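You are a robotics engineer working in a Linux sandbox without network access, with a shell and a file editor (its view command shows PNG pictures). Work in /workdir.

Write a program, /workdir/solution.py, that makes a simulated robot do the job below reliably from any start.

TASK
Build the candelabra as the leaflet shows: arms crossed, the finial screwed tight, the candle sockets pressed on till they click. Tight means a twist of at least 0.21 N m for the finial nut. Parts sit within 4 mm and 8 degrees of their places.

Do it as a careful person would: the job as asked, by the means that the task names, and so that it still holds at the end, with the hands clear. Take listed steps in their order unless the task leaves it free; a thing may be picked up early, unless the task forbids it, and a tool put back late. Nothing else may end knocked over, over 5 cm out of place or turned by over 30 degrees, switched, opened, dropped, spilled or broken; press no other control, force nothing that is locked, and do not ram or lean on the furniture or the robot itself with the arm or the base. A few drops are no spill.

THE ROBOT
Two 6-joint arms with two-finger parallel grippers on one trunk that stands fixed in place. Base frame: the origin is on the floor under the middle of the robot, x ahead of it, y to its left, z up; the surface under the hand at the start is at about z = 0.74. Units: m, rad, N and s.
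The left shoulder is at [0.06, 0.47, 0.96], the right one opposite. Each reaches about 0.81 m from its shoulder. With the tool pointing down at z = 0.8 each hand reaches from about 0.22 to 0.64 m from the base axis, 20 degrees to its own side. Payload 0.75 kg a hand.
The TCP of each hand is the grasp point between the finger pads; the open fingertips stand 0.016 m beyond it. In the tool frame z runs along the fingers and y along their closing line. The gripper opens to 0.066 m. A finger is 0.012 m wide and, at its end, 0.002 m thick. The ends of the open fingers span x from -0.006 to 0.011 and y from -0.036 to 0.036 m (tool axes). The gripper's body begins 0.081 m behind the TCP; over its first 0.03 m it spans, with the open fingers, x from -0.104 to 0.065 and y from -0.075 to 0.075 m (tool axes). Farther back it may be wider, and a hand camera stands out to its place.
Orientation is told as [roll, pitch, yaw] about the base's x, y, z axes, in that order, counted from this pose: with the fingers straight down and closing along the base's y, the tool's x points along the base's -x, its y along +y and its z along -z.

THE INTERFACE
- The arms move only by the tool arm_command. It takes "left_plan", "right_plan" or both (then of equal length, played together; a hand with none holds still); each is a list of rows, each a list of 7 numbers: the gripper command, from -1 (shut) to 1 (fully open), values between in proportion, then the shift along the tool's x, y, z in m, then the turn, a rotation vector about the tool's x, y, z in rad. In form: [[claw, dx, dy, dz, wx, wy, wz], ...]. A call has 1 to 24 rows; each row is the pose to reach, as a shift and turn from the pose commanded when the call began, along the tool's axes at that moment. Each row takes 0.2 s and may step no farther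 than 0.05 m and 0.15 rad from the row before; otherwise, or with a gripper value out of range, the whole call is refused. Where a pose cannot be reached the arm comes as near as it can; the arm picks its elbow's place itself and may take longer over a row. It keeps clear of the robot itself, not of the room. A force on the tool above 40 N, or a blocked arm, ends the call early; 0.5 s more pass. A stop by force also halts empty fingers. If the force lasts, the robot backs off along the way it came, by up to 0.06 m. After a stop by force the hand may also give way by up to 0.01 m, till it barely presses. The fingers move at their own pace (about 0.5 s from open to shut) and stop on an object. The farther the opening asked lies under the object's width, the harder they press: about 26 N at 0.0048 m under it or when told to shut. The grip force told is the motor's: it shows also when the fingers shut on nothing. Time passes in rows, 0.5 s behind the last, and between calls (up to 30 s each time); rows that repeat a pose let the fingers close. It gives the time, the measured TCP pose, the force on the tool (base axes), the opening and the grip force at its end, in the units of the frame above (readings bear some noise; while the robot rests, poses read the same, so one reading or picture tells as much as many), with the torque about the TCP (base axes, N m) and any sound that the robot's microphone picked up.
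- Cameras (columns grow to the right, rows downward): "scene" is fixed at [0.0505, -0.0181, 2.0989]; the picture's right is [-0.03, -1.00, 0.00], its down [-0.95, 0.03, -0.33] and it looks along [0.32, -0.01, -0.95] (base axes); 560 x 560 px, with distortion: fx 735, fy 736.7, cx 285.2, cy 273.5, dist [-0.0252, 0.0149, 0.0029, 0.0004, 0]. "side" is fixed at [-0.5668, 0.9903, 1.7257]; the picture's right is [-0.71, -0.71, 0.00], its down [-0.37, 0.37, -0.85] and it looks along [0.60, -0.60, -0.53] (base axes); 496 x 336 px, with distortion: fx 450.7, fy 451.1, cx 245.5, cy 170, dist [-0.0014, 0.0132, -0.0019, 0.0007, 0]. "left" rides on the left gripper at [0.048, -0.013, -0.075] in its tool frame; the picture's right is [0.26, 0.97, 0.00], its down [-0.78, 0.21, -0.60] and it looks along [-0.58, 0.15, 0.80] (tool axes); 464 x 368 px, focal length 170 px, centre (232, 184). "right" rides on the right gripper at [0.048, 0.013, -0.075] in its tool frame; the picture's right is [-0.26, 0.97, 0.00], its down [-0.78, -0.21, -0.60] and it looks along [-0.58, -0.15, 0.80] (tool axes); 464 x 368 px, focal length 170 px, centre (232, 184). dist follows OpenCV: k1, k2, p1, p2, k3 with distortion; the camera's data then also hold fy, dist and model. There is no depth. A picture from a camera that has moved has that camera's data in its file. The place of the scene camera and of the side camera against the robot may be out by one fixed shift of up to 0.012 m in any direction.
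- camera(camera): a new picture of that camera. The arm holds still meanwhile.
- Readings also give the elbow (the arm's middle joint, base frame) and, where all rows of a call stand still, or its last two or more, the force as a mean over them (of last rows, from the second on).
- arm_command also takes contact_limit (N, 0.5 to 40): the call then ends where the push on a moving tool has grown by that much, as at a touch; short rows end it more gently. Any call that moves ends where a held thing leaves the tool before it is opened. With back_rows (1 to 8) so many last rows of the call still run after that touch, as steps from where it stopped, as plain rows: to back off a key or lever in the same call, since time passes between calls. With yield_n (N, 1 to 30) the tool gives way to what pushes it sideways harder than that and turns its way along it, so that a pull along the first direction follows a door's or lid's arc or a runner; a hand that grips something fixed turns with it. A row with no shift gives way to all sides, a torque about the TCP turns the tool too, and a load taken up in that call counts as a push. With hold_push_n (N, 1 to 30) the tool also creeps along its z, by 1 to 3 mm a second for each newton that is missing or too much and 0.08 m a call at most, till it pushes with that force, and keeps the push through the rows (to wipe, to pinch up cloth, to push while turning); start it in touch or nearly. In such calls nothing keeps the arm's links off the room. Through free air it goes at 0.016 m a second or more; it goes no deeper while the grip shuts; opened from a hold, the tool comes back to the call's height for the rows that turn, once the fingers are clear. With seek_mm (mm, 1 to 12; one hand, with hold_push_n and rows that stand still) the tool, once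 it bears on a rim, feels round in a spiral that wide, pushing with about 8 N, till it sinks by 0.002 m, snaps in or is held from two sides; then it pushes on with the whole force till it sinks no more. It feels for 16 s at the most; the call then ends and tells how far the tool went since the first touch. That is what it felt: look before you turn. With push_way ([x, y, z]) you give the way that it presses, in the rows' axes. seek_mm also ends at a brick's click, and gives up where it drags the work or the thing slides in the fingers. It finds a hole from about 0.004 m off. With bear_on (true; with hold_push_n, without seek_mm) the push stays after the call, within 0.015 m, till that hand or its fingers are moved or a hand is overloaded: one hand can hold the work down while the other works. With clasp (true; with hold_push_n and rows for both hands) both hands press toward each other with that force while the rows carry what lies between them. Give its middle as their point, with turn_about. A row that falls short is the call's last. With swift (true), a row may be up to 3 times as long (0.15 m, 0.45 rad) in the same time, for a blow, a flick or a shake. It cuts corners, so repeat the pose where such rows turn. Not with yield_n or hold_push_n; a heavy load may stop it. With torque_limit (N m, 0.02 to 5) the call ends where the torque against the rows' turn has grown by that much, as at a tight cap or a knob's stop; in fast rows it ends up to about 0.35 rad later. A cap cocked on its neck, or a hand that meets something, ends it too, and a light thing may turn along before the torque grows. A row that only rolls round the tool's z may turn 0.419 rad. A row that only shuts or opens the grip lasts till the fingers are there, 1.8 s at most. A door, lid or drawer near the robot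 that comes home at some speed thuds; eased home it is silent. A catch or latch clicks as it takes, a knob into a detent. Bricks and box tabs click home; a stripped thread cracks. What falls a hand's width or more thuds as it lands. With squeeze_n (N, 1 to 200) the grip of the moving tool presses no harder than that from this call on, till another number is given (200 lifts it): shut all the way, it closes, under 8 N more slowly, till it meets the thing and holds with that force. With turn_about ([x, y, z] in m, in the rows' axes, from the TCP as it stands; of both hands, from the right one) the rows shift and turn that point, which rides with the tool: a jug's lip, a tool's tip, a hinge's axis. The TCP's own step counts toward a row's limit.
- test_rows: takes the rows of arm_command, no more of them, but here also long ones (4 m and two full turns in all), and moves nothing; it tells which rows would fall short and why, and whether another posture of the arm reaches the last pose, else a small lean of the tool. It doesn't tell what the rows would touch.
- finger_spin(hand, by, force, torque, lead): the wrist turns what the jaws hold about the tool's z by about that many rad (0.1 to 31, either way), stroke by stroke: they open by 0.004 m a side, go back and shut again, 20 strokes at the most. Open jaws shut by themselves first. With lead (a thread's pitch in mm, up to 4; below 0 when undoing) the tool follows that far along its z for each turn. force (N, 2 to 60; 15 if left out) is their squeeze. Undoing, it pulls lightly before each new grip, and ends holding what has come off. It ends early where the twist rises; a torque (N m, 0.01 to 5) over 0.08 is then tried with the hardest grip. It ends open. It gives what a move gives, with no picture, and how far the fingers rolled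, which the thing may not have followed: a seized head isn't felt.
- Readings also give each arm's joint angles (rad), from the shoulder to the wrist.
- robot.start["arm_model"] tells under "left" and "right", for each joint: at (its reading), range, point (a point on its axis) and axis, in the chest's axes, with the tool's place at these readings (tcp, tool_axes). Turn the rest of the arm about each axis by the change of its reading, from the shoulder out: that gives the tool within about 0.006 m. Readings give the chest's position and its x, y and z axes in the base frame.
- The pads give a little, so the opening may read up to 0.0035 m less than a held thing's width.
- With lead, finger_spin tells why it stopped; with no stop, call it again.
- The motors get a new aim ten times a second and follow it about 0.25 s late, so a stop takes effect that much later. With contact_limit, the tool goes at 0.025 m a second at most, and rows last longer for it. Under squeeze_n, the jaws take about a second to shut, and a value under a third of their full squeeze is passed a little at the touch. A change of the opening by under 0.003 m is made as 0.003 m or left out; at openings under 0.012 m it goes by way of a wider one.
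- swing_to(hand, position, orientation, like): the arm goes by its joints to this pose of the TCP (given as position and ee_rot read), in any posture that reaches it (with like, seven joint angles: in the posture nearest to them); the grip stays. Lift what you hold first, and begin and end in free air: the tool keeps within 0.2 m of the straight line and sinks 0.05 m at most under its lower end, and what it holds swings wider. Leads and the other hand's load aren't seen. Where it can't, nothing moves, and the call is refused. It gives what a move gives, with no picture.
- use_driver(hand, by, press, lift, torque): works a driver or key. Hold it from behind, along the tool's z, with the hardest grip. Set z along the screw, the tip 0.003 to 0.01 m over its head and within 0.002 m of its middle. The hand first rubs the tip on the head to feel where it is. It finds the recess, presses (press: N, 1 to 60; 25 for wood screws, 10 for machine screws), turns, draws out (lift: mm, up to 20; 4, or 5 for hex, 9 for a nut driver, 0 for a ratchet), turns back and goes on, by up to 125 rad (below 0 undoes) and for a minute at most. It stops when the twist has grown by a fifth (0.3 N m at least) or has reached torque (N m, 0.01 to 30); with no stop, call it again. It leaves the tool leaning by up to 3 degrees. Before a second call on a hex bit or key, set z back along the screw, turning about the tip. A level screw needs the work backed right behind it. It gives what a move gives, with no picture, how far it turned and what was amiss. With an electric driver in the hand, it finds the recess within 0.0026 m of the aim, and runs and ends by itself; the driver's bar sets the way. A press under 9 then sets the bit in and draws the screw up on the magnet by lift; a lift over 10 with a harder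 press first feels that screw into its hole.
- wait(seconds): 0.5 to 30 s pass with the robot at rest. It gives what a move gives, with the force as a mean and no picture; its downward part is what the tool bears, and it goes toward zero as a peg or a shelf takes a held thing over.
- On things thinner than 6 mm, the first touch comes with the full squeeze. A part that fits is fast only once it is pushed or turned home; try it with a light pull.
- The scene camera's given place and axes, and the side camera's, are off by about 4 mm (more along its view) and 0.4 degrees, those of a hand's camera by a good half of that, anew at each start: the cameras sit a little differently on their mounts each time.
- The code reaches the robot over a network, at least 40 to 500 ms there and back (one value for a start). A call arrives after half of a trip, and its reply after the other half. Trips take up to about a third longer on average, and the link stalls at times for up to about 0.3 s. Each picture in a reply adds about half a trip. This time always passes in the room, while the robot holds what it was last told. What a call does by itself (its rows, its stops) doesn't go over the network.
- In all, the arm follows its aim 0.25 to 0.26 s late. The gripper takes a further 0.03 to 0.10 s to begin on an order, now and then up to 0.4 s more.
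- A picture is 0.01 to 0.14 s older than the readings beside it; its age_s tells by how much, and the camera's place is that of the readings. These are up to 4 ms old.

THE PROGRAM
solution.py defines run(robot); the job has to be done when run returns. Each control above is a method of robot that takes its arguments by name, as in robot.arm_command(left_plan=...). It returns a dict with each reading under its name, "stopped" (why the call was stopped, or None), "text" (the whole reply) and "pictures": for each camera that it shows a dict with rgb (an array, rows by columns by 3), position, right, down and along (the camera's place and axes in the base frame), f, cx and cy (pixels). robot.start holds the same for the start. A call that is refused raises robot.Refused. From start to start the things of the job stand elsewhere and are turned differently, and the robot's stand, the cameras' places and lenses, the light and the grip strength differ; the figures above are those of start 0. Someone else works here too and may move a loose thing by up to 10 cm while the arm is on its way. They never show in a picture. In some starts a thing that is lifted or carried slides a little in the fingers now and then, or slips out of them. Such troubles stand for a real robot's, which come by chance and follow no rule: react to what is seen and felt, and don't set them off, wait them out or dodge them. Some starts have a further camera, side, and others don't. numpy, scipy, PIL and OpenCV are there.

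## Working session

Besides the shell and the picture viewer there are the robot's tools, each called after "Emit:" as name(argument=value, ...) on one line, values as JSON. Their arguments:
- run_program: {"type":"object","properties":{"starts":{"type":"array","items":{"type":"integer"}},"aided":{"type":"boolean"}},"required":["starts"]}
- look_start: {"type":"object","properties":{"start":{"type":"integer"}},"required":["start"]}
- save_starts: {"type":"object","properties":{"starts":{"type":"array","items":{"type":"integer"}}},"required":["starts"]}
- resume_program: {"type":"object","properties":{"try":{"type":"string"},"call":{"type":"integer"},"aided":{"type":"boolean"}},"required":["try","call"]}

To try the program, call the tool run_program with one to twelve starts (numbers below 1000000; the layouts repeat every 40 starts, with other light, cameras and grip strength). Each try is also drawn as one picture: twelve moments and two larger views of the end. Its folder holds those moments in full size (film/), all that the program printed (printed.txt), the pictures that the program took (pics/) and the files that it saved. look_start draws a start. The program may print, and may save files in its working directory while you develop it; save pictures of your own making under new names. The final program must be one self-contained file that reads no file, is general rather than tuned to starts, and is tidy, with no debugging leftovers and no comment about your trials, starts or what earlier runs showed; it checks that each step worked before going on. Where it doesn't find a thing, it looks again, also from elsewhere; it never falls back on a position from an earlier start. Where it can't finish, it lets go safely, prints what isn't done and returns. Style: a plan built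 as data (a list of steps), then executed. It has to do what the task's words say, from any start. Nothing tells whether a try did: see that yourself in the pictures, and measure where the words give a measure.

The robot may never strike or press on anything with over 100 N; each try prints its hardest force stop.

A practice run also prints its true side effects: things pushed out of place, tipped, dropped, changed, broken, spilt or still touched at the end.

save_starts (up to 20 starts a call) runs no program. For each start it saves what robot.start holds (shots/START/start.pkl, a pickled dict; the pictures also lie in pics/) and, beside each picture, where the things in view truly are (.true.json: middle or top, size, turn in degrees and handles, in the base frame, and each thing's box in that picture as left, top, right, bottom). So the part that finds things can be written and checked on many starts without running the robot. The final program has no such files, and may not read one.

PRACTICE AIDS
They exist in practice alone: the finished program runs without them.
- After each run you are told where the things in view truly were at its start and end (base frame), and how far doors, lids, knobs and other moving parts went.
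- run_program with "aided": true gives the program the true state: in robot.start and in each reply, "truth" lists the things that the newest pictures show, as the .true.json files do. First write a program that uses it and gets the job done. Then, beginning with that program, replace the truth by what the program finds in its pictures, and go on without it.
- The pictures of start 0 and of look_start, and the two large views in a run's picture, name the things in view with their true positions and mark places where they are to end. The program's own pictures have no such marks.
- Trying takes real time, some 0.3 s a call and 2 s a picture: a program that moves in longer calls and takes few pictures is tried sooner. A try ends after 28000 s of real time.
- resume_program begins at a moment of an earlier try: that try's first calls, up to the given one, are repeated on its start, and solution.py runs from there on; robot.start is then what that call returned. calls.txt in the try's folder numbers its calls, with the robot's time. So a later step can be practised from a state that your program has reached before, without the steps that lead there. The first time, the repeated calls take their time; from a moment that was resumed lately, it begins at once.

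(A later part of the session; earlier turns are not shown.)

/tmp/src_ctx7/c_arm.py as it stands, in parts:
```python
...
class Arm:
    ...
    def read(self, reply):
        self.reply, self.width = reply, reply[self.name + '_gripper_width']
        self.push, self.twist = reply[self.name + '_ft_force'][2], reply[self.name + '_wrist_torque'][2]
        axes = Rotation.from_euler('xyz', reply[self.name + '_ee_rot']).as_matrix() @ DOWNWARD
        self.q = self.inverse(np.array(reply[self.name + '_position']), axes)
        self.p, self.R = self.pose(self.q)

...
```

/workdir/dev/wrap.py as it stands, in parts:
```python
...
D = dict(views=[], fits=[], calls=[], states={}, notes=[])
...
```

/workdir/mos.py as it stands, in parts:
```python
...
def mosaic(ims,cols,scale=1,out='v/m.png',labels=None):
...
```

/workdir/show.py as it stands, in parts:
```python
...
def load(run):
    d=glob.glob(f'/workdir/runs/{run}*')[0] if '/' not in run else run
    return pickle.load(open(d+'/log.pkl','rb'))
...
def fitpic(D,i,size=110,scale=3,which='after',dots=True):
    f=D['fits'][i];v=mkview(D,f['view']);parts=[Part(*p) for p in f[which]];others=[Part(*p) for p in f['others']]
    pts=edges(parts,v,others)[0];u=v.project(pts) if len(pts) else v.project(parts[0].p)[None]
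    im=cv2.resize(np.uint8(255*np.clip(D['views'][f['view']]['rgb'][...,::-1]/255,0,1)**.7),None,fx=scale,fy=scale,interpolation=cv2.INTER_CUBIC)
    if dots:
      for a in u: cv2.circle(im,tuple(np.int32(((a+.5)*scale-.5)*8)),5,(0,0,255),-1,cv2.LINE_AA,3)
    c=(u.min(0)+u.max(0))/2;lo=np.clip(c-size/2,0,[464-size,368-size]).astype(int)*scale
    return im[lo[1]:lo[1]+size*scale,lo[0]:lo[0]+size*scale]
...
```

Emit:
run_program(starts=[10,22,23,6,8,9,27,28,29,30,31,32], aided=true)

```text
start 10: the program ran to its end; ended at 1282 s after 820 calls; force stops 0; side effects: none; picture: runs/056_start10/film.png
truly, at the start (base frame, m): candelabra foot middle [0.447, 0.018, 0.824], turned -157.0 degrees; faceted bead middle [0.39, 0.268, 0.754], turned 48.0 degrees; gem spacer middle [0.224, 0.207, 0.746], turned 138.0 degrees; faceted bead middle [0.288, 0.063, 0.754], turned 179.0 degrees; candelabra arm middle [0.339, 0.153, 0.763], turned -1.0 degrees; faceted bead middle [0.223, 0.064, 0.754], turned -62.0 degrees; candelabra arm middle [0.521, 0.239, 0.763], turned -83.0 degrees; drip ring middle [0.213, -0.076, 0.747], turned 113.0 degrees; taper candle middle [0.446, -0.171, 0.8], turned -89.0 degrees; drip ring middle [0.267, -0.245, 0.747], turned -139.0 degrees; taper candle middle [0.447, -0.223, 0.8], turned -89.0 degrees; drip ring middle [0.368, -0.412, 0.747], turned -105.0 degrees; taper candle middle [0.448, -0.275, 0.8], turned -89.0 degrees; drip ring middle [0.358, -0.247, 0.747], turned -159.0 degrees; taper candle middle [0.449, -0.327, 0.8], turned -89.0 degrees; finial nut middle [0.316, 0.379, 0.755], turned 154.0 degrees
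truly, at the end (base frame, m): candelabra foot middle [0.351, 0.039, 0.824], turned -166.0 degrees; faceted bead middle [0.351, 0.04, 0.788], turned 137.0 degrees; gem spacer middle [0.351, 0.039, 0.808], turned -122.0 degrees; faceted bead middle [0.351, 0.039, 0.829], turned -123.0 degrees; candelabra arm middle [0.351, 0.039, 0.908], turned 104.0 degrees; faceted bead middle [0.351, 0.04, 0.871], turned -82.0 degrees; candelabra arm middle [0.351, 0.039, 0.866], turned -166.0 degrees; drip ring middle [0.259, 0.016, 0.882], turned 163.0 degrees; taper candle middle [0.258, 0.016, 0.949], turned 51.0 degrees; drip ring middle [0.328, 0.131, 0.924], turned 117.0 degrees; taper candle middle [0.373, -0.053, 0.991], turned -49.0 degrees; drip ring middle [0.444, 0.062, 0.882], turned -155.0 degrees; taper candle middle [0.443, 0.062, 0.949], turned 173.0 degrees; drip ring middle [0.374, -0.053, 0.924], turned -39.0 degrees; taper candle middle [0.328, 0.131, 0.991], turned -168.0 degrees; finial nut middle [0.351, 0.039, 0.921], turned 30.0 degrees
[75 125s] Could not bring the foot within reach of both hands: the pink bead is not where it was.
[486 766s] The finial is tightened to 0.41 N m.
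[820 1282s] The candelabra is built.
[817 1273s] == step 26 take the hands away real 780
end real 783

start 22: the program ran to its end; ended at 878 s after 523 calls; force stops 0; side effects: none; picture: runs/056_start22/film.png
truly, at the start (base frame, m): candelabra foot middle [0.341, 0.062, 0.824], turned -95.0 degrees; faceted bead middle [0.471, 0.373, 0.754], turned 15.0 degrees; gem spacer middle [0.41, 0.363, 0.746], turned 67.0 degrees; faceted bead middle [0.508, 0.163, 0.754], turned -162.0 degrees; candelabra arm middle [0.315, 0.206, 0.763], turned 4.0 degrees; faceted bead middle [0.552, 0.364, 0.754], turned 87.0 degrees; candelabra arm middle [0.341, 0.289, 0.763], turned 12.0 degrees; drip ring middle [0.229, -0.112, 0.747], turned 87.0 degrees; taper candle middle [0.504, -0.133, 0.8], turned -93.0 degrees; drip ring middle [0.352, -0.404, 0.747], turned -151.0 degrees; taper candle middle [0.501, -0.184, 0.8], turned -93.0 degrees; drip ring middle [0.473, 0.002, 0.747], turned -30.0 degrees; taper candle middle [0.498, -0.236, 0.8], turned -93.0 degrees; drip ring middle [0.303, -0.193, 0.747], turned -36.0 degrees; taper candle middle [0.495, -0.288, 0.8], turned -93.0 degrees; finial nut middle [0.226, 0.125, 0.755], turned 93.0 degrees
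truly, at the end (base frame, m): candelabra foot middle [0.334, 0.041, 0.824], turned -99.0 degrees; faceted bead middle [0.334, 0.041, 0.788], turned 46.0 degrees; gem spacer middle [0.333, 0.041, 0.808], turned 126.0 degrees; faceted bead middle [0.333, 0.041, 0.829], turned -142.0 degrees; candelabra arm middle [0.333, 0.041, 0.866], turned 80.0 degrees; faceted bead middle [0.334, 0.041, 0.871], turned 106.0 degrees; candelabra arm middle [0.334, 0.041, 0.908], turned 171.0 degrees; drip ring middle [0.24, 0.057, 0.924], turned -63.0 degrees; taper candle middle [0.504, -0.133, 0.8], turned -93.0 degrees; drip ring middle [0.35, 0.134, 0.882], turned -12.0 degrees; taper candle middle [0.501, -0.184, 0.8], turned -93.0 degrees; drip ring middle [0.473, 0.002, 0.747], turned -30.0 degrees; taper candle middle [0.498, -0.236, 0.8], turned -93.0 degrees; drip ring middle [0.428, 0.026, 0.924], turned 173.0 degrees; taper candle middle [0.495, -0.288, 0.8], turned -93.0 degrees; finial nut middle [0.334, 0.041, 0.921], turned -108.0 degrees
[429 704s] The finial is tightened to 0.41 N m.
[510 829s] Could not put on drip ring 4: there is no way to move the ring.
[518 849s] Could not put on drip ring 4: there is no way to move the ring.
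[519 849s] Could not put on drip ring 4: there is no way to move the ring.
[520 849s] Could not put on drip ring 4: there is no way to move the ring.
[521 849s] Could not put on drip ring 4: there is no way to move the ring.
[522 849s] Could not put on drip ring 4: there is no way to move the ring.
[522 849s] == step 13 put on drip ring 4 real 561
end real 569

start 23: the program ran to its end; ended at 1533 s after 917 calls; force stops 0; side effects: none; picture: runs/056_start23/film.png
truly, at the start (base frame, m): candelabra foot middle [0.397, 0.083, 0.824], turned -166.0 degrees; faceted bead middle [0.539, 0.134, 0.754], turned 51.0 degrees; gem spacer middle [0.419, 0.429, 0.746], turned 9.0 degrees; faceted bead middle [0.548, 0.258, 0.754], turned 148.0 degrees; candelabra arm middle [0.353, 0.209, 0.763], turned 3.0 degrees; faceted bead middle [0.297, 0.443, 0.754], turned -60.0 degrees; candelabra arm middle [0.312, 0.291, 0.763], turned 13.0 degrees; drip ring middle [0.282, -0.22, 0.747], turned 179.0 degrees; taper candle middle [0.458, -0.122, 0.8], turned -90.0 degrees; drip ring middle [0.226, -0.031, 0.747], turned -159.0 degrees; taper candle middle [0.458, -0.174, 0.8], turned -90.0 degrees; drip ring middle [0.54, 0.059, 0.747], turned 111.0 degrees; taper candle middle [0.458, -0.226, 0.8], turned -90.0 degrees; drip ring middle [0.561, -0.237, 0.747], turned 79.0 degrees; taper candle middle [0.458, -0.278, 0.8], turned -90.0 degrees; finial nut middle [0.59, 0.355, 0.755], turned -159.0 degrees
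truly, at the end (base frame, m): candelabra foot middle [0.345, 0.018, 0.824], turned -171.0 degrees; faceted bead middle [0.344, 0.018, 0.871], turned 69.0 degrees; gem spacer middle [0.344, 0.018, 0.808], turned -131.0 degrees; faceted bead middle [0.344, 0.018, 0.829], turned 126.0 degrees; candelabra arm middle [0.345, 0.018, 0.866], turned 98.0 degrees; faceted bead middle [0.344, 0.018, 0.788], turned 130.0 degrees; candelabra arm middle [0.345, 0.018, 0.908], turned -170.0 degrees; drip ring middle [0.331, 0.112, 0.882], turned 40.0 degrees; taper candle middle [0.358, -0.076, 0.949], turned -100.0 degrees; drip ring middle [0.438, 0.035, 0.924], turned 99.0 degrees; taper candle middle [0.251, 0.002, 0.991], turned -90.0 degrees; drip ring middle [0.357, -0.075, 0.882], turned -178.0 degrees; taper candle middle [0.438, 0.035, 0.991], turned -180.0 degrees; drip ring middle [0.251, 0.002, 0.924], turned 99.0 degrees; taper candle middle [0.332, 0.112, 0.949], turned -171.0 degrees; finial nut middle [0.345, 0.018, 0.921], turned -6.0 degrees
[355 629s] Could not start the finial on its thread: no finial is to be seen.
[570 987s] The finial is tightened to 0.41 N m.
[917 1532s] The candelabra is built.
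[914 1522s] == step 26 take the hands away real 915
end real 918

start 6: the program ran to its end; ended at 1421 s after 886 calls; force stops 0; side effects: none; picture: runs/056_start6/film.png
truly, at the start (base frame, m): candelabra foot middle [0.491, -0.027, 0.824], turned 175.0 degrees; faceted bead middle [0.575, 0.323, 0.754], turned 111.0 degrees; gem spacer middle [0.381, 0.356, 0.746], turned -124.0 degrees; faceted bead middle [0.252, 0.059, 0.754], turned -24.0 degrees; candelabra arm middle [0.426, 0.084, 0.763], turned 2.0 degrees; faceted bead middle [0.261, 0.288, 0.754], turned 49.0 degrees; candelabra arm middle [0.557, 0.21, 0.763], turned 167.0 degrees; drip ring middle [0.255, -0.081, 0.747], turned -73.0 degrees; taper candle middle [0.49, -0.177, 0.8], turned -99.0 degrees; drip ring middle [0.327, -0.469, 0.747], turned -84.0 degrees; taper candle middle [0.482, -0.228, 0.8], turned -99.0 degrees; drip ring middle [0.317, -0.263, 0.747], turned -83.0 degrees; taper candle middle [0.473, -0.279, 0.8], turned -99.0 degrees; drip ring middle [0.58, -0.254, 0.747], turned 91.0 degrees; taper candle middle [0.465, -0.33, 0.8], turned -99.0 degrees; finial nut middle [0.375, 0.221, 0.755], turned -147.0 degrees
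truly, at the end (base frame, m): candelabra foot middle [0.293, -0.018, 0.824], turned -132.0 degrees; faceted bead middle [0.292, -0.018, 0.788], turned 63.0 degrees; gem spacer middle [0.292, -0.018, 0.808], turned 62.0 degrees; faceted bead middle [0.292, -0.018, 0.829], turned 112.0 degrees; candelabra arm middle [0.293, -0.018, 0.866], turned -41.0 degrees; faceted bead middle [0.292, -0.018, 0.871], turned 159.0 degrees; candelabra arm middle [0.293, -0.018, 0.908], turned -131.0 degrees; drip ring middle [0.221, 0.045, 0.882], turned 87.0 degrees; taper candle middle [0.355, 0.053, 0.991], turned 27.0 degrees; drip ring middle [0.365, -0.08, 0.882], turned 65.0 degrees; taper candle middle [0.221, 0.044, 0.949], turned 61.0 degrees; drip ring middle [0.355, 0.053, 0.924], turned 157.0 degrees; taper candle middle [0.229, -0.089, 0.991], turned -159.0 degrees; drip ring middle [0.229, -0.089, 0.924], turned 39.0 degrees; taper candle middle [0.364, -0.08, 0.949], turned -168.0 degrees; finial nut middle [0.293, -0.018, 0.921], turned 126.0 degrees
[206 325s]   ! arm_command ['heard: thud', 'stopped in row 10 (left hand): the held thing left the tool; the commanded pose is now the measured one']
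[206 325s] Could not thread the second purple bead: stopped in row 10 (left hand): the held thing left the tool; the commanded pose is now the measure
[237 393s] Could not thread the second purple bead: the purple bead is not where it was.
[350 553s]   ! arm_command ['stopped in row 5 (left hand): the held thing left the tool; the commanded pose is now the measured one']
[350 553s] Could not start the finial on its thread: stopped in row 5 (left hand): the held thing left the tool; the commanded pose is now the measure
[555 891s] The finial is tightened to 0.38 N m.
[886 1421s] The candelabra is built.
[883 1411s] == step 26 take the hands away real 856
end real 858

start 8: the program ran to its end; ended at 1313 s after 865 calls; force stops 0; side effects: none; picture: runs/056_start8/film.png
truly, at the start (base frame, m): candelabra foot middle [0.287, 0.05, 0.824], turned 69.0 degrees; faceted bead middle [0.504, 0.489, 0.754], turned -143.0 degrees; gem spacer middle [0.481, 0.399, 0.746], turned 70.0 degrees; faceted bead middle [0.203, 0.194, 0.754], turned 35.0 degrees; candelabra arm middle [0.459, 0.233, 0.763], turned 163.0 degrees; faceted bead middle [0.342, 0.396, 0.754], turned 146.0 degrees; candelabra arm middle [0.348, 0.32, 0.763], turned 0.0 degrees; drip ring middle [0.331, -0.229, 0.747], turned -117.0 degrees; taper candle middle [0.433, -0.068, 0.8], turned -84.0 degrees; drip ring middle [0.338, -0.132, 0.747], turned -169.0 degrees; taper candle middle [0.439, -0.12, 0.8], turned -84.0 degrees; drip ring middle [0.581, -0.176, 0.747], turned -88.0 degrees; taper candle middle [0.444, -0.171, 0.8], turned -84.0 degrees; drip ring middle [0.428, 0.027, 0.747], turned 115.0 degrees; taper candle middle [0.45, -0.223, 0.8], turned -84.0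 degrees; finial nut middle [0.527, 0.328, 0.755], turned 108.0 degrees
truly, at the end (base frame, m): candelabra foot middle [0.311, 0.027, 0.824], turned 58.0 degrees; faceted bead middle [0.312, 0.027, 0.788], turned -93.0 degrees; gem spacer middle [0.311, 0.027, 0.808], turned 79.0 degrees; faceted bead middle [0.311, 0.027, 0.829], turned 46.0 degrees; candelabra arm middle [0.311, 0.027, 0.866], turned 148.0 degrees; faceted bead middle [0.311, 0.027, 0.871], turned -54.0 degrees; candelabra arm middle [0.311, 0.027, 0.908], turned 58.0 degrees; drip ring middle [0.231, 0.077, 0.882], turned 94.0 degrees; taper candle middle [0.261, -0.054, 0.991], turned 156.0 degrees; drip ring middle [0.393, -0.023, 0.882], turned -119.0 degrees; taper candle middle [0.392, -0.023, 0.949], turned -95.0 degrees; drip ring middle [0.261, -0.054, 0.924], turned -57.0 degrees; taper candle middle [0.231, 0.077, 0.949], turned -74.0 degrees; drip ring middle [0.361, 0.107, 0.924], turned 66.0 degrees; taper candle middle [0.362, 0.108, 0.991], turned -174.0 degrees; finial nut middle [0.311, 0.027, 0.921], turned -159.0 degrees
[422 642s] The finial is tightened to 0.39 N m.
[816 1237s] Could not put in candle 4: the candle sticks on the way down.
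[865 1313s] The candelabra is built.
[862 1303s] == step 26 take the hands away real 826
end real 829

start 9: the program ran to its end; ended at 1377 s after 852 calls; force stops 0; side effects: none; picture: runs/056_start9/film.png
truly, at the start (base frame, m): candelabra foot middle [0.498, 0.084, 0.824], turned 90.0 degrees; faceted bead middle [0.36, 0.442, 0.754], turned -91.0 degrees; gem spacer middle [0.349, 0.156, 0.746], turned -29.0 degrees; faceted bead middle [0.412, 0.308, 0.754], turned -90.0 degrees; candelabra arm middle [0.377, 0.22, 0.763], turned -3.0 degrees; faceted bead middle [0.57, 0.444, 0.754], turned 24.0 degrees; candelabra arm middle [0.558, 0.36, 0.763], turned -15.0 degrees; drip ring middle [0.323, -0.117, 0.747], turned 49.0 degrees; taper candle middle [0.561, -0.034, 0.8], turned -102.0 degrees; drip ring middle [0.504, -0.36, 0.747], turned 135.0 degrees; taper candle middle [0.55, -0.085, 0.8], turned -102.0 degrees; drip ring middle [0.634, 0.062, 0.747], turned -170.0 degrees; taper candle middle [0.54, -0.136, 0.8], turned -102.0 degrees; drip ring middle [0.643, -0.072, 0.747], turned -6.0 degrees; taper candle middle [0.529, -0.187, 0.8], turned -102.0 degrees; finial nut middle [0.531, 0.227, 0.755], turned -70.0 degrees
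truly, at the end (base frame, m): candelabra foot middle [0.318, 0.017, 0.824], turned 75.0 degrees; faceted bead middle [0.318, 0.018, 0.871], turned -3.0 degrees; gem spacer middle [0.318, 0.016, 0.808], turned -174.0 degrees; faceted bead middle [0.317, 0.017, 0.829], turned -53.0 degrees; candelabra arm middle [0.318, 0.017, 0.866], turned -14.0 degrees; faceted bead middle [0.318, 0.017, 0.788], turned 74.0 degrees; candelabra arm middle [0.318, 0.017, 0.908], turned -105.0 degrees; drip ring middle [0.41, -0.007, 0.882], turned 49.0 degrees; taper candle middle [0.293, -0.075, 0.991], turned -142.0 degrees; drip ring middle [0.342, 0.108, 0.924], turned -64.0 degrees; taper candle middle [0.342, 0.109, 0.991], turned -173.0 degrees; drip ring middle [0.226, 0.041, 0.882], turned -110.0 degrees; taper candle middle [0.226, 0.04, 0.949], turned -112.0 degrees; drip ring middle [0.294, -0.075, 0.924], turned 114.0 degrees; taper candle middle [0.41, -0.007, 0.949], turned -92.0 degrees; finial nut middle [0.318, 0.017, 0.921], turned 32.0 degrees
[413 681s] The finial is tightened to 0.41 N m.
[852 1377s] The candelabra is built.
[849 1367s] == step 26 take the hands away real 811
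end real 814

start 27: the program ran to its end; ended at 1319 s after 801 calls; force stops 0; side effects: none; picture: runs/056_start27/film.png
truly, at the start (base frame, m): candelabra foot middle [0.354, 0.039, 0.824], turned -167.0 degrees; faceted bead middle [0.54, 0.009, 0.754], turned 178.0 degrees; gem spacer middle [0.491, 0.292, 0.746], turned -68.0 degrees; faceted bead middle [0.485, 0.113, 0.754], turned -40.0 degrees; candelabra arm middle [0.574, 0.26, 0.763], turned 81.0 degrees; faceted bead middle [0.281, 0.352, 0.754], turned 147.0 degrees; candelabra arm middle [0.391, 0.189, 0.763], turned -4.0 degrees; drip ring middle [0.519, -0.067, 0.747], turned -114.0 degrees; taper candle middle [0.49, -0.154, 0.8], turned -84.0 degrees; drip ring middle [0.273, -0.096, 0.747], turned 144.0 degrees; taper candle middle [0.496, -0.206, 0.8], turned -84.0 degrees; drip ring middle [0.374, -0.166, 0.747], turned -78.0 degrees; taper candle middle [0.502, -0.257, 0.8], turned -84.0 degrees; drip ring middle [0.515, -0.416, 0.747], turned 131.0 degrees; taper candle middle [0.507, -0.309, 0.8], turned -84.0 degrees; finial nut middle [0.378, 0.338, 0.755], turned 108.0 degrees
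truly, at the end (base frame, m): candelabra foot middle [0.326, 0.025, 0.824], turned -157.0 degrees; faceted bead middle [0.326, 0.026, 0.871], turned 55.0 degrees; gem spacer middle [0.326, 0.026, 0.808], turned 9.0 degrees; faceted bead middle [0.326, 0.026, 0.829], turned -63.0 degrees; candelabra arm middle [0.326, 0.025, 0.908], turned 113.0 degrees; faceted bead middle [0.325, 0.025, 0.788], turned -33.0 degrees; candelabra arm middle [0.326, 0.025, 0.866], turned -156.0 degrees; drip ring middle [0.239, -0.014, 0.882], turned -83.0 degrees; taper candle middle [0.239, -0.014, 0.949], turned -82.0 degrees; drip ring middle [0.413, 0.064, 0.882], turned 84.0 degrees; taper candle middle [0.364, -0.062, 0.991], turned -94.0 degrees; drip ring middle [0.363, -0.062, 0.924], turned -69.0 degrees; taper candle middle [0.288, 0.112, 0.991], turned -144.0 degrees; drip ring middle [0.288, 0.113, 0.924], turned 71.0 degrees; taper candle middle [0.412, 0.063, 0.949], turned -164.0 degrees; finial nut middle [0.326, 0.025, 0.921], turned 36.0 degrees
[432 701s] The finial is tightened to 0.40 N m.
[801 1319s] The candelabra is built.
[798 1308s] == step 26 take the hands away real 789
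end real 792

start 28: the program ran to its end; ended at 235 s after 117 calls; force stops 0; side effects: none; picture: runs/056_start28/film.png
truly, at the start (base frame, m): candelabra foot middle [0.302, -0.062, 0.824], turned 87.0 degrees; faceted bead middle [0.247, 0.187, 0.754], turned 112.0 degrees; gem spacer middle [0.231, 0.27, 0.746], turned 15.0 degrees; faceted bead middle [0.396, 0.267, 0.754], turned -155.0 degrees; candelabra arm middle [0.321, 0.079, 0.763], turned 166.0 degrees; faceted bead middle [0.331, 0.165, 0.754], turned 83.0 degrees; candelabra arm middle [0.5, 0.157, 0.763], turned 84.0 degrees; drip ring middle [0.235, -0.427, 0.747], turned 119.0 degrees; taper candle middle [0.458, -0.222, 0.8], turned -90.0 degrees; drip ring middle [0.203, -0.292, 0.747], turned 110.0 degrees; taper candle middle [0.458, -0.274, 0.8], turned -90.0 degrees; drip ring middle [0.309, -0.274, 0.747], turned 4.0 degrees; taper candle middle [0.458, -0.326, 0.8], turned -90.0 degrees; drip ring middle [0.501, -0.471, 0.747], turned 151.0 degrees; taper candle middle [0.458, -0.378, 0.8], turned -90.0 degrees; finial nut middle [0.4, 0.173, 0.755], turned -177.0 degrees
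truly, at the end (base frame, m): candelabra foot middle [0.302, -0.062, 0.824], turned 87.0 degrees; faceted bead middle [0.247, 0.187, 0.754], turned 112.0 degrees; gem spacer middle [0.231, 0.27, 0.746], turned 15.0 degrees; faceted bead middle [0.396, 0.267, 0.754], turned -155.0 degrees; candelabra arm middle [0.294, 0.031, 0.763], turned 167.0 degrees; faceted bead middle [0.331, 0.165, 0.754], turned 83.0 degrees; candelabra arm middle [0.5, 0.157, 0.763], turned 84.0 degrees; drip ring middle [0.235, -0.427, 0.747], turned 119.0 degrees; taper candle middle [0.458, -0.222, 0.8], turned -90.0 degrees; drip ring middle [0.203, -0.292, 0.747], turned 110.0 degrees; taper candle middle [0.458, -0.274, 0.8], turned -90.0 degrees; drip ring middle [0.309, -0.274, 0.747], turned 4.0 degrees; taper candle middle [0.458, -0.326, 0.8], turned -90.0 degrees; drip ring middle [0.501, -0.471, 0.747], turned 151.0 degrees; taper candle middle [0.458, -0.378, 0.8], turned -90.0 degrees; finial nut middle [0.411, 0.179, 0.754], turned 32.0 degrees
[54 102s] Could not bring the foot within reach of both hands: the arm is not where it was.
[105 213s] Could not bring the foot within reach of both hands: there is no way to move the arm.
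[113 226s] Could not bring the foot within reach of both hands: there is no way to move the arm.
[114 226s] Could not bring the foot within reach of both hands: there is no way to move the arm.
[115 226s] Could not bring the foot within reach of both hands: there is no way to move the arm.
[116 226s] Could not bring the foot within reach of both hands: there is no way to move the arm.
[116 226s] == step 1 bring the foot within reach of both hands real 209
end real 212

start 29: the program ran to its end; ended at 3758 s after 1849 calls; force stops 0; side effects: cb cup is still touched; picture: runs/056_start29/film.png
truly, at the start (base frame, m): candelabra foot middle [0.523, 0.054, 0.824], turned 13.0 degrees; faceted bead middle [0.384, 0.407, 0.754], turned -58.0 degrees; gem spacer middle [0.383, 0.274, 0.746], turned 177.0 degrees; faceted bead middle [0.452, 0.273, 0.754], turned 96.0 degrees; candelabra arm middle [0.349, 0.135, 0.763], turned 86.0 degrees; faceted bead middle [0.293, 0.342, 0.754], turned -76.0 degrees; candelabra arm middle [0.527, 0.196, 0.763], turned -174.0 degrees; drip ring middle [0.312, -0.088, 0.747], turned 134.0 degrees; taper candle middle [0.523, -0.101, 0.8], turned -93.0 degrees; drip ring middle [0.343, -0.228, 0.747], turned -5.0 degrees; taper candle middle [0.52, -0.153, 0.8], turned -93.0 degrees; drip ring middle [0.656, -0.223, 0.747], turned -46.0 degrees; taper candle middle [0.517, -0.205, 0.8], turned -93.0 degrees; drip ring middle [0.638, -0.097, 0.747], turned 29.0 degrees; taper candle middle [0.514, -0.257, 0.8], turned -93.0 degrees; finial nut middle [0.535, 0.281, 0.755], turned -146.0 degrees
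truly, at the end (base frame, m): candelabra foot middle [0.319, 0.019, 0.824], turned 24.0 degrees; faceted bead middle [0.319, 0.018, 0.788], turned 32.0 degrees; gem spacer middle [0.318, 0.019, 0.808], turned 129.0 degrees; faceted bead middle [0.318, 0.018, 0.829], turned 177.0 degrees; candelabra arm middle [0.318, 0.019, 0.866], turned -66.0 degrees; faceted bead middle [0.319, 0.019, 0.871], turned 115.0 degrees; candelabra arm middle [0.319, 0.019, 0.908], turned -156.0 degrees; drip ring middle [0.405, 0.058, 0.924], turned 14.0 degrees; taper candle middle [0.523, -0.101, 0.8], turned -93.0 degrees; drip ring middle [0.279, 0.106, 0.882], turned -165.0 degrees; taper candle middle [0.52, -0.153, 0.8], turned -93.0 degrees; drip ring middle [0.357, -0.068, 0.882], turned -6.0 degrees; taper candle middle [0.517, -0.205, 0.8], turned -93.0 degrees; drip ring middle [0.231, -0.02, 0.924], turned -61.0 degrees; taper candle middle [0.514, -0.257, 0.8], turned -93.0 degrees; finial nut middle [0.319, 0.019, 0.921], turned 99.0 degrees
[445 771s] The finial is tightened to 0.39 N m.
[604 1038s] Could not put on socket 2: the pin is not to be seen.
[727 1311s]   ! arm_command ['heard: thud', 'stopped in row 7 (right hand): the held thing left the tool; the commanded pose is now the measured one']
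[727 1311s] Could not put on socket 2: stopped in row 7 (right hand): the held thing left the tool; the commanded pose is now the measured one.
[899 1681s]   ! arm_command ['heard: thud']
[985 1839s] Could not press socket 2 until it clicks: the socket does not click.
[1140 2178s] Could not press socket 2 until it clicks: the socket does not click.
[1287 2492s] Could not press socket 2 until it clicks: the socket does not click.
[1432 2813s]   ! arm_command ['heard: thud, thud, thud']
[1439 2822s] Could not press socket 2 until it clicks: the socket does not click.
[1578 3138s] Could not press socket 2 until it clicks: the socket does not sit in its place.
[1716 3455s] Could not press socket 2 until it clicks: the socket does not sit in its place.
[1710 3439s] == step 17 press socket 2 until it clicks real 1935
end real 2110

start 30: the program ran to its end; ended at 604 s after 368 calls; force stops 0; side effects: none; picture: runs/056_start30/film.png
truly, at the start (base frame, m): candelabra foot middle [0.49, 0.186, 0.824], turned -94.0 degrees; faceted bead middle [0.352, 0.359, 0.754], turned 53.0 degrees; gem spacer middle [0.304, 0.258, 0.746], turned 164.0 degrees; faceted bead middle [0.349, 0.444, 0.754], turned 33.0 degrees; candelabra arm middle [0.462, 0.301, 0.763], turned 0.0 degrees; faceted bead middle [0.542, 0.529, 0.754], turned -120.0 degrees; candelabra arm middle [0.548, 0.431, 0.763], turned -179.0 degrees; drip ring middle [0.644, 0.139, 0.747], turned 73.0 degrees; taper candle middle [0.502, 0.043, 0.8], turned -73.0 degrees; drip ring middle [0.348, -0.039, 0.747], turned -118.0 degrees; taper candle middle [0.517, -0.007, 0.8], turned -73.0 degrees; drip ring middle [0.329, 0.146, 0.747], turned 158.0 degrees; taper candle middle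 [0.532, -0.057, 0.8], turned -73.0 degrees; drip ring middle [0.337, -0.149, 0.747], turned -178.0 degrees; taper candle middle [0.547, -0.107, 0.8], turned -73.0 degrees; finial nut middle [0.446, 0.535, 0.755], turned -83.0 degrees
truly, at the end (base frame, m): candelabra foot middle [0.327, 0.045, 0.824], turned -154.0 degrees; faceted bead middle [0.327, 0.046, 0.871], turned -107.0 degrees; gem spacer middle [0.326, 0.046, 0.808], turned 28.0 degrees; faceted bead middle [0.326, 0.046, 0.829], turned -137.0 degrees; candelabra arm middle [0.327, 0.046, 0.866], turned 115.0 degrees; faceted bead middle [0.326, 0.046, 0.788], turned -69.0 degrees; candelabra arm middle [0.326, 0.046, 0.908], turned -155.0 degrees; drip ring middle [0.644, 0.139, 0.747], turned 73.0 degrees; taper candle middle [0.502, 0.043, 0.8], turned -73.0 degrees; drip ring middle [0.425, -0.125, 0.747], turned -118.0 degrees; taper candle middle [0.517, -0.007, 0.8], turned -73.0 degrees; drip ring middle [0.518, 0.368, 0.747], turned -141.0 degrees; taper candle middle [0.532, -0.057, 0.8], turned -73.0 degrees; drip ring middle [0.337, -0.149, 0.747], turned -178.0 degrees; taper candle middle [0.547, -0.107, 0.8], turned -73.0 degrees; finial nut middle [0.385, 0.515, 0.755], turned -96.0 degrees
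[256 398s]   ! arm_command ['stopped in row 9 (left hand): the held thing left the tool; the commanded pose is now the measured one']
[256 398s] Could not start the finial on its thread: stopped in row 9 (left hand): the held thing left the tool; the commanded pose is now the measure
[273 433s] Could not start the finial on its thread: the finial is not where it was.
[290 466s] Could not start the finial on its thread: the finial is not where it was.
[306 496s] Could not start the finial on its thread: the finial is not where it was.
[322 526s] Could not start the finial on its thread: the finial is not where it was.
[354 578s] Could not start the finial on its thread: the finial is not where it was.
[336 553s] == step 8 start the finial on its thread real 366
end real 389

start 31: the program ran to its end; ended at 1202 s after 773 calls; force stops 0; side effects: none; picture: runs/056_start31/film.png
truly, at the start (base frame, m): candelabra foot middle [0.368, 0.039, 0.824], turned 141.0 degrees; faceted bead middle [0.548, 0.419, 0.754], turned 163.0 degrees; gem spacer middle [0.522, 0.189, 0.746], turned -5.0 degrees; faceted bead middle [0.443, 0.345, 0.754], turned -91.0 degrees; candelabra arm middle [0.339, 0.192, 0.763], turned -5.0 degrees; faceted bead middle [0.536, 0.254, 0.754], turned -166.0 degrees; candelabra arm middle [0.373, 0.258, 0.763], turned 0.0 degrees; drip ring middle [0.288, -0.12, 0.747], turned 142.0 degrees; taper candle middle [0.512, -0.107, 0.8], turned -92.0 degrees; drip ring middle [0.317, -0.366, 0.747], turned 130.0 degrees; taper candle middle [0.51, -0.159, 0.8], turned -92.0 degrees; drip ring middle [0.583, 0.07, 0.747], turned -163.0 degrees; taper candle middle [0.508, -0.211, 0.8], turned -92.0 degrees; drip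 ring middle [0.421, -0.119, 0.747], turned 115.0 degrees; taper candle middle [0.506, -0.263, 0.8], turned -92.0 degrees; finial nut middle [0.315, 0.328, 0.755], turned 39.0 degrees
truly, at the end (base frame, m): candelabra foot middle [0.335, 0.042, 0.824], turned 122.0 degrees; faceted bead middle [0.336, 0.043, 0.788], turned -114.0 degrees; gem spacer middle [0.335, 0.042, 0.808], turned 3.0 degrees; faceted bead middle [0.335, 0.043, 0.829], turned -22.0 degrees; candelabra arm middle [0.335, 0.043, 0.866], turned 31.0 degrees; faceted bead middle [0.335, 0.043, 0.871], turned -108.0 degrees; candelabra arm middle [0.335, 0.042, 0.908], turned -59.0 degrees; drip ring middle [0.385, -0.038, 0.924], turned -57.0 degrees; taper candle middle [0.254, -0.007, 0.949], turned -82.0 degrees; drip ring middle [0.286, 0.124, 0.924], turned -69.0 degrees; taper candle middle [0.385, -0.039, 0.991], turned -102.0 degrees; drip ring middle [0.416, 0.092, 0.882], turned 87.0 degrees; taper candle middle [0.286, 0.123, 0.991], turned -142.0 degrees; drip ring middle [0.254, -0.006, 0.882], turned 115.0 degrees; taper candle middle [0.416, 0.092, 0.949], turned -152.0 degrees; finial nut middle [0.335, 0.042, 0.921], turned -142.0 degrees
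[419 659s] The finial is tightened to 0.42 N m.
[773 1202s] The candelabra is built.
[770 1193s] == step 26 take the hands away real 746
end real 748

start 32: the program ran to its end; ended at 1083 s after 724 calls; force stops 0; side effects: none; picture: runs/056_start32/film.png
truly, at the start (base frame, m): candelabra foot middle [0.333, 0.051, 0.824], turned -55.0 degrees; faceted bead middle [0.543, 0.341, 0.754], turned -34.0 degrees; gem spacer middle [0.477, 0.348, 0.746], turned -13.0 degrees; faceted bead middle [0.567, 0.22, 0.754], turned 2.0 degrees; candelabra arm middle [0.42, 0.191, 0.763], turned 6.0 degrees; faceted bead middle [0.365, 0.426, 0.754], turned -64.0 degrees; candelabra arm middle [0.423, 0.278, 0.763], turned 2.0 degrees; drip ring middle [0.322, -0.311, 0.747], turned 96.0 degrees; taper candle middle [0.519, -0.125, 0.8], turned -84.0 degrees; drip ring middle [0.378, -0.09, 0.747], turned -92.0 degrees; taper candle middle [0.524, -0.177, 0.8], turned -84.0 degrees; drip ring middle [0.564, -0.041, 0.747], turned 168.0 degrees; taper candle middle [0.529, -0.229, 0.8], turned -84.0 degrees; drip ring middle [0.524, 0.106, 0.747], turned -26.0 degrees; taper candle middle [0.534, -0.281, 0.8], turned -84.0 degrees; finial nut middle [0.252, 0.33, 0.755], turned -162.0 degrees
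truly, at the end (base frame, m): candelabra foot middle [0.334, 0.049, 0.824], turned -56.0 degrees; faceted bead middle [0.334, 0.049, 0.788], turned 76.0 degrees; gem spacer middle [0.334, 0.049, 0.808], turned -32.0 degrees; faceted bead middle [0.334, 0.049, 0.829], turned -47.0 degrees; candelabra arm middle [0.334, 0.049, 0.908], turned -57.0 degrees; faceted bead middle [0.334, 0.05, 0.871], turned 87.0 degrees; candelabra arm middle [0.334, 0.049, 0.866], turned 34.0 degrees; drip ring middle [0.282, 0.129, 0.924], turned 25.0 degrees; taper candle middle [0.413, 0.101, 0.949], turned 146.0 degrees; drip ring middle [0.386, -0.03, 0.924], turned -161.0 degrees; taper candle middle [0.255, -0.004, 0.949], turned -145.0 degrees; drip ring middle [0.255, -0.003, 0.882], turned -152.0 degrees; taper candle middle [0.386, -0.031, 0.991], turned -74.0 degrees; drip ring middle [0.413, 0.102, 0.882], turned 13.0 degrees; taper candle middle [0.282, 0.128, 0.991], turned -124.0 degrees; finial nut middle [0.334, 0.049, 0.921], turned 37.0 degrees
[355 531s] The finial is tightened to 0.39 N m.
[724 1083s] The candelabra is built.
[721 1073s] == step 26 take the hands away real 689
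end real 693
```

```bash
cd /workdir; f=runs/056_start30/printed_full.txt; grep -n "step 8" $f | head -1; awk '/step 8/{p=1} p' $f | head -40 | cut -c1-210; echo; grep -B12 -A12 "no finial" runs/056_start23/printed_full.txt | cut -c1-210
```

```text
74:[244 381s] == step 8 start the finial on its thread real 279
[244 381s] == step 8 start the finial on its thread real 279
[244 381s]   pick finial [0.4435 0.5141] left cost 1.06 lean 0.84 -> [0.45 0.52 0.74]
[246 386s]    fit 73 confirm finial sup 0.91 d [1. 2. 0.] [ 0.  -0.   3.4]
[255 395s]    fit 74 gauge finial sup 0.94 d [-0.  -1.7 -0.7] [-0.1 -0.  -0. ]
[255 395s]   held [-14.9  -0.3  27.7] w 0.0285 gf 28.0
[256 398s]   ! arm_command ['stopped in row 9 (left hand): the held thing left the tool; the commanded pose is now the measured one']
[256 398s] Could not start the finial on its thread: stopped in row 9 (left hand): the held thing left the tool; the commanded pose is now the measured one.
[263 408s]    fit 75 find_foot foot sup 0.78 d [ 0.  -0.3  0. ] [0. 0. 0.]
[270 425s]    fit 89 identify finial 3 views sup 0.64 [0.39   0.5291 0.7543] tilt 90 yaw 106
[270 425s]   scan [('foot', 323, 47, 0.67), ('rack', 522, -32, 0.78), ('sock', 564, -199, 0.82), ('ring', 333, -148, 0.74), ('sock', 460, -310, 0.81), ('sock', 639, -39, 0.8), ('ring', 640, 140, 0.66), ('sock',
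[270 425s] == step 8 start the finial on its thread real 300
[270 425s]   pick finial [0.3961 0.508 ] left cost 1.11 lean 0.84 -> [0.405 0.505 0.74 ]
[273 433s]    fit 90 confirm finial sup 0.61 d [-5.1  2.5  0. ] [-0.  -0.  -6.4]
[273 433s]    fit 91 identify finial 1 views sup 0.82 [0.3878 0.5322 0.7543] tilt 90 yaw -75
[273 433s] Could not start the finial on its thread: the finial is not where it was.
[281 444s]    fit 92 find_foot foot sup 0.78 d [ 0.  -0.3  0. ] [0. 0. 0.]
[288 462s]    fit 106 identify finial 3 views sup 0.62 [0.3898 0.5311 0.7543] tilt 90 yaw 143
[288 462s]   scan [('foot', 323, 47, 0.67), ('rack', 522, -32, 0.78), ('sock', 564, -199, 0.82), ('ring', 333, -148, 0.74), ('sock', 460, -310, 0.81), ('sock', 639, -39, 0.8), ('ring', 640, 140, 0.66), ('sock',
[288 462s] == step 8 start the finial on its thread real 319
[288 462s]   pick finial [0.4073 0.5177] left cost 1.39 lean 0.67 -> [0.405 0.52  0.74 ]
[290 466s]    fit 107 confirm finial sup 0.48 d [ 5.7 -2.   0. ] [ 0.  -0.   3.4]
[290 466s]    fit 108 identify finial 1 views sup 0.66 [0.4006 0.5303 0.7543] tilt 90 yaw -127
[290 466s] Could not start the finial on its thread: the finial is not where it was.
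[297 475s]    fit 109 find_foot foot sup 0.78 d [ 0.  -0.3  0. ] [0. 0. 0.]
[304 492s]    fit 123 identify finial 3 views sup 0.59 [0.3887 0.5344 0.7543] tilt 90 yaw 125
[304 492s]   scan [('foot', 323, 47, 0.67), ('rack', 522, -32, 0.78), ('sock', 564, -199, 0.82), ('ring', 333, -148, 0.74), ('sock', 460, -310, 0.81), ('sock', 639, -39, 0.8), ('ring', 640, 140, 0.66), ('sock',
[304 492s] == step 8 start the finial on its thread real 333
[304 492s]   pick finial [0.4012 0.5163] left cost 2.21 lean 0.67 -> [0.405 0.52  0.74 ]
[306 496s]    fit 124 confirm finial sup 0.53 d [-0.4 -8.1  0. ] [ 0.   0.  -8.2]
[306 496s]    fit 125 identify finial 1 views sup 0.66 [0.3934 0.5252 0.762 ] tilt 0 yaw 0
[306 496s] Could not start the finial on its thread: the finial is not where it was.
[313 504s]    fit 126 find_foot foot sup 0.78 d [-0.  -0.3  0. ] [0. 0. 0.]
[320 521s]    fit 140 identify finial 3 views sup 0.63 [0.393  0.5271 0.7543] tilt 90 yaw -38
[320 521s]   scan [('foot', 323, 47, 0.67), ('rack', 522, -32, 0.78), ('sock', 564, -199, 0.82), ('ring', 333, -148, 0.74), ('sock', 460, -310, 0.81), ('sock', 639, -39, 0.8), ('ring', 640, 140, 0.66), ('sock',
[320 521s] == step 8 start the finial on its thread real 348
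[320 521s]   pick finial [0.3756 0.5405] left cost 1.02 lean 0.67 -> [0.405 0.535 0.74 ]
[322 526s]    fit 141 confirm finial sup 0.61 d [ 4.5 -2.1  0. ] [-0.   0.  -6.5]
[322 526s]    fit 142 identify finial 1 views sup 0.78 [0.3897 0.5225 0.7543] tilt 90 yaw 66
[322 526s] Could not start the finial on its thread: the finial is not where it was.
[329 536s]    fit 143 find_foot foot sup 0.78 d [-0.  -0.3  0. ] [0. 0. 0.]

[258 442s]   pick finial [0.5628 0.3541] left cost 5.34 lean 0.63 -> [0.551  0.3741 0.7543]
[261 452s]    fit 75 confirm finial sup 0.84 d [-0.8  3.4  0. ] [ 0. -0. -6.]
[269 460s]    fit 76 gauge finial sup 0.96 d [0.2 0.4 0.8] [ 0.1 -0.4 -0. ]
[269 460s]   held [-21.6  -0.3  -8.6] w 0.0284 gf 33.0
[272 470s]    fit 77 gauge finial sup 0.93 d [ 0.1 -0.   0.1] [-0.1  0.1 -0. ]
[283 485s]    fit 78 find_foot foot sup 0.69 d [ 0.8 -0.3  0. ] [0. 0. 0.]
[283 485s]    fit 85 gone socket sup 0.57 d [0.2 0.1 0. ] [0. 0. 0.]
[290 505s]    fit 92 identify finial 3 views sup 0.53 [0.5467 0.3553 0.7543] tilt 90 yaw -117
[297 524s]    fit 93 identify finial 3 views sup 0.50 [0.5465 0.3541 0.7543] tilt 90 yaw -117
[348 610s]    fit 94 identify finial 3 views sup 0.54 [0.5484 0.3567 0.7543] tilt 90 yaw -132
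[355 629s]    fit 95 identify finial 3 views sup 0.51 [0.5465 0.3549 0.7543] tilt 90 yaw -116
[355 629s]   scan [('foot', 342, 24, 0.66), ('rack', 460, -193, 0.91), ('ring', 564, -228, 0.85), ('sock', 313, -356, 0.76), ('ring', 285, -216, 0.64), ('sock', 586, -353, 0.74), ('ring', 538, 67, 0.64), ('sock
[355 629s] Could not start the finial on its thread: no finial is to be seen.
[363 642s]    fit 96 find_foot foot sup 0.69 d [ 0.7 -0.3  0. ] [0. 0. 0.]
[363 642s]    fit 103 gone socket sup 0.56 d [0.2 0.  0. ] [0. 0. 0.]
[370 662s]    fit 110 identify finial 3 views sup 0.53 [0.5471 0.3561 0.7543] tilt 90 yaw -112
[377 681s]    fit 111 identify finial 3 views sup 0.59 [0.5477 0.3559 0.7543] tilt 90 yaw -129
[377 681s]   scan [('foot', 342, 24, 0.66), ('rack', 460, -193, 0.91), ('ring', 564, -228, 0.85), ('sock', 313, -356, 0.76), ('ring', 285, -216, 0.64), ('sock', 586, -353, 0.74), ('ring', 538, 67, 0.64), ('sock
[377 681s] == step 8 start the finial on its thread real 424
[377 681s]   pick finial [0.5617 0.3729] left cost 1.22 lean 0.67 -> [0.54 0.37 0.74]
[380 692s]    fit 112 confirm finial sup 0.78 d [-2.5  2.8  0. ] [ 0.  -0.   8.4]
[391 703s]    fit 113 gauge finial sup 0.79 d [ 0.6 -0.6 -1.3] [-0.2  0.1  0. ]
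[391 703s]   held [17.   0.7 22.3] w 0.0265 gf 33.4
[394 711s]    fit 114 gauge finial sup 1.00 d [ 0.1  0.1 -0.4] [-0.1  0.   0. ]
[402 719s]    fit 115 confirm finial sup 0.96 d [3.7 4.3 0. ] [0. 0. 0.]
```

```bash
cd /workdir && cat > mi.py <<'E'
# mi.py SIZE run:fit ...   all views of identify fits
exec(open('/workdir/show.py').read().split("if __name__")[0])
size=int(sys.argv[1]);ims=[];lab=[]
for a in sys.argv[2:]:
    r,i=a.split(':');D=load(r);f=D['fits'][int(i)]
    for v in f.get('views',[f['view']]):
        f['view']=v;ims.append(fitpic(D,int(i),size,max(1,260//size)));lab.append('%s v%d'%(i,v))
mosaic(ims,6,labels=lab)
E
python mi.py 64 056_start30:89 056_start30:106 056_start30:90 056_start30:91 056_start30:108 056_start30:125 056_start30:141 056_start30:142 056_start23:92 056_start23:111
```

```text
(no output)
```

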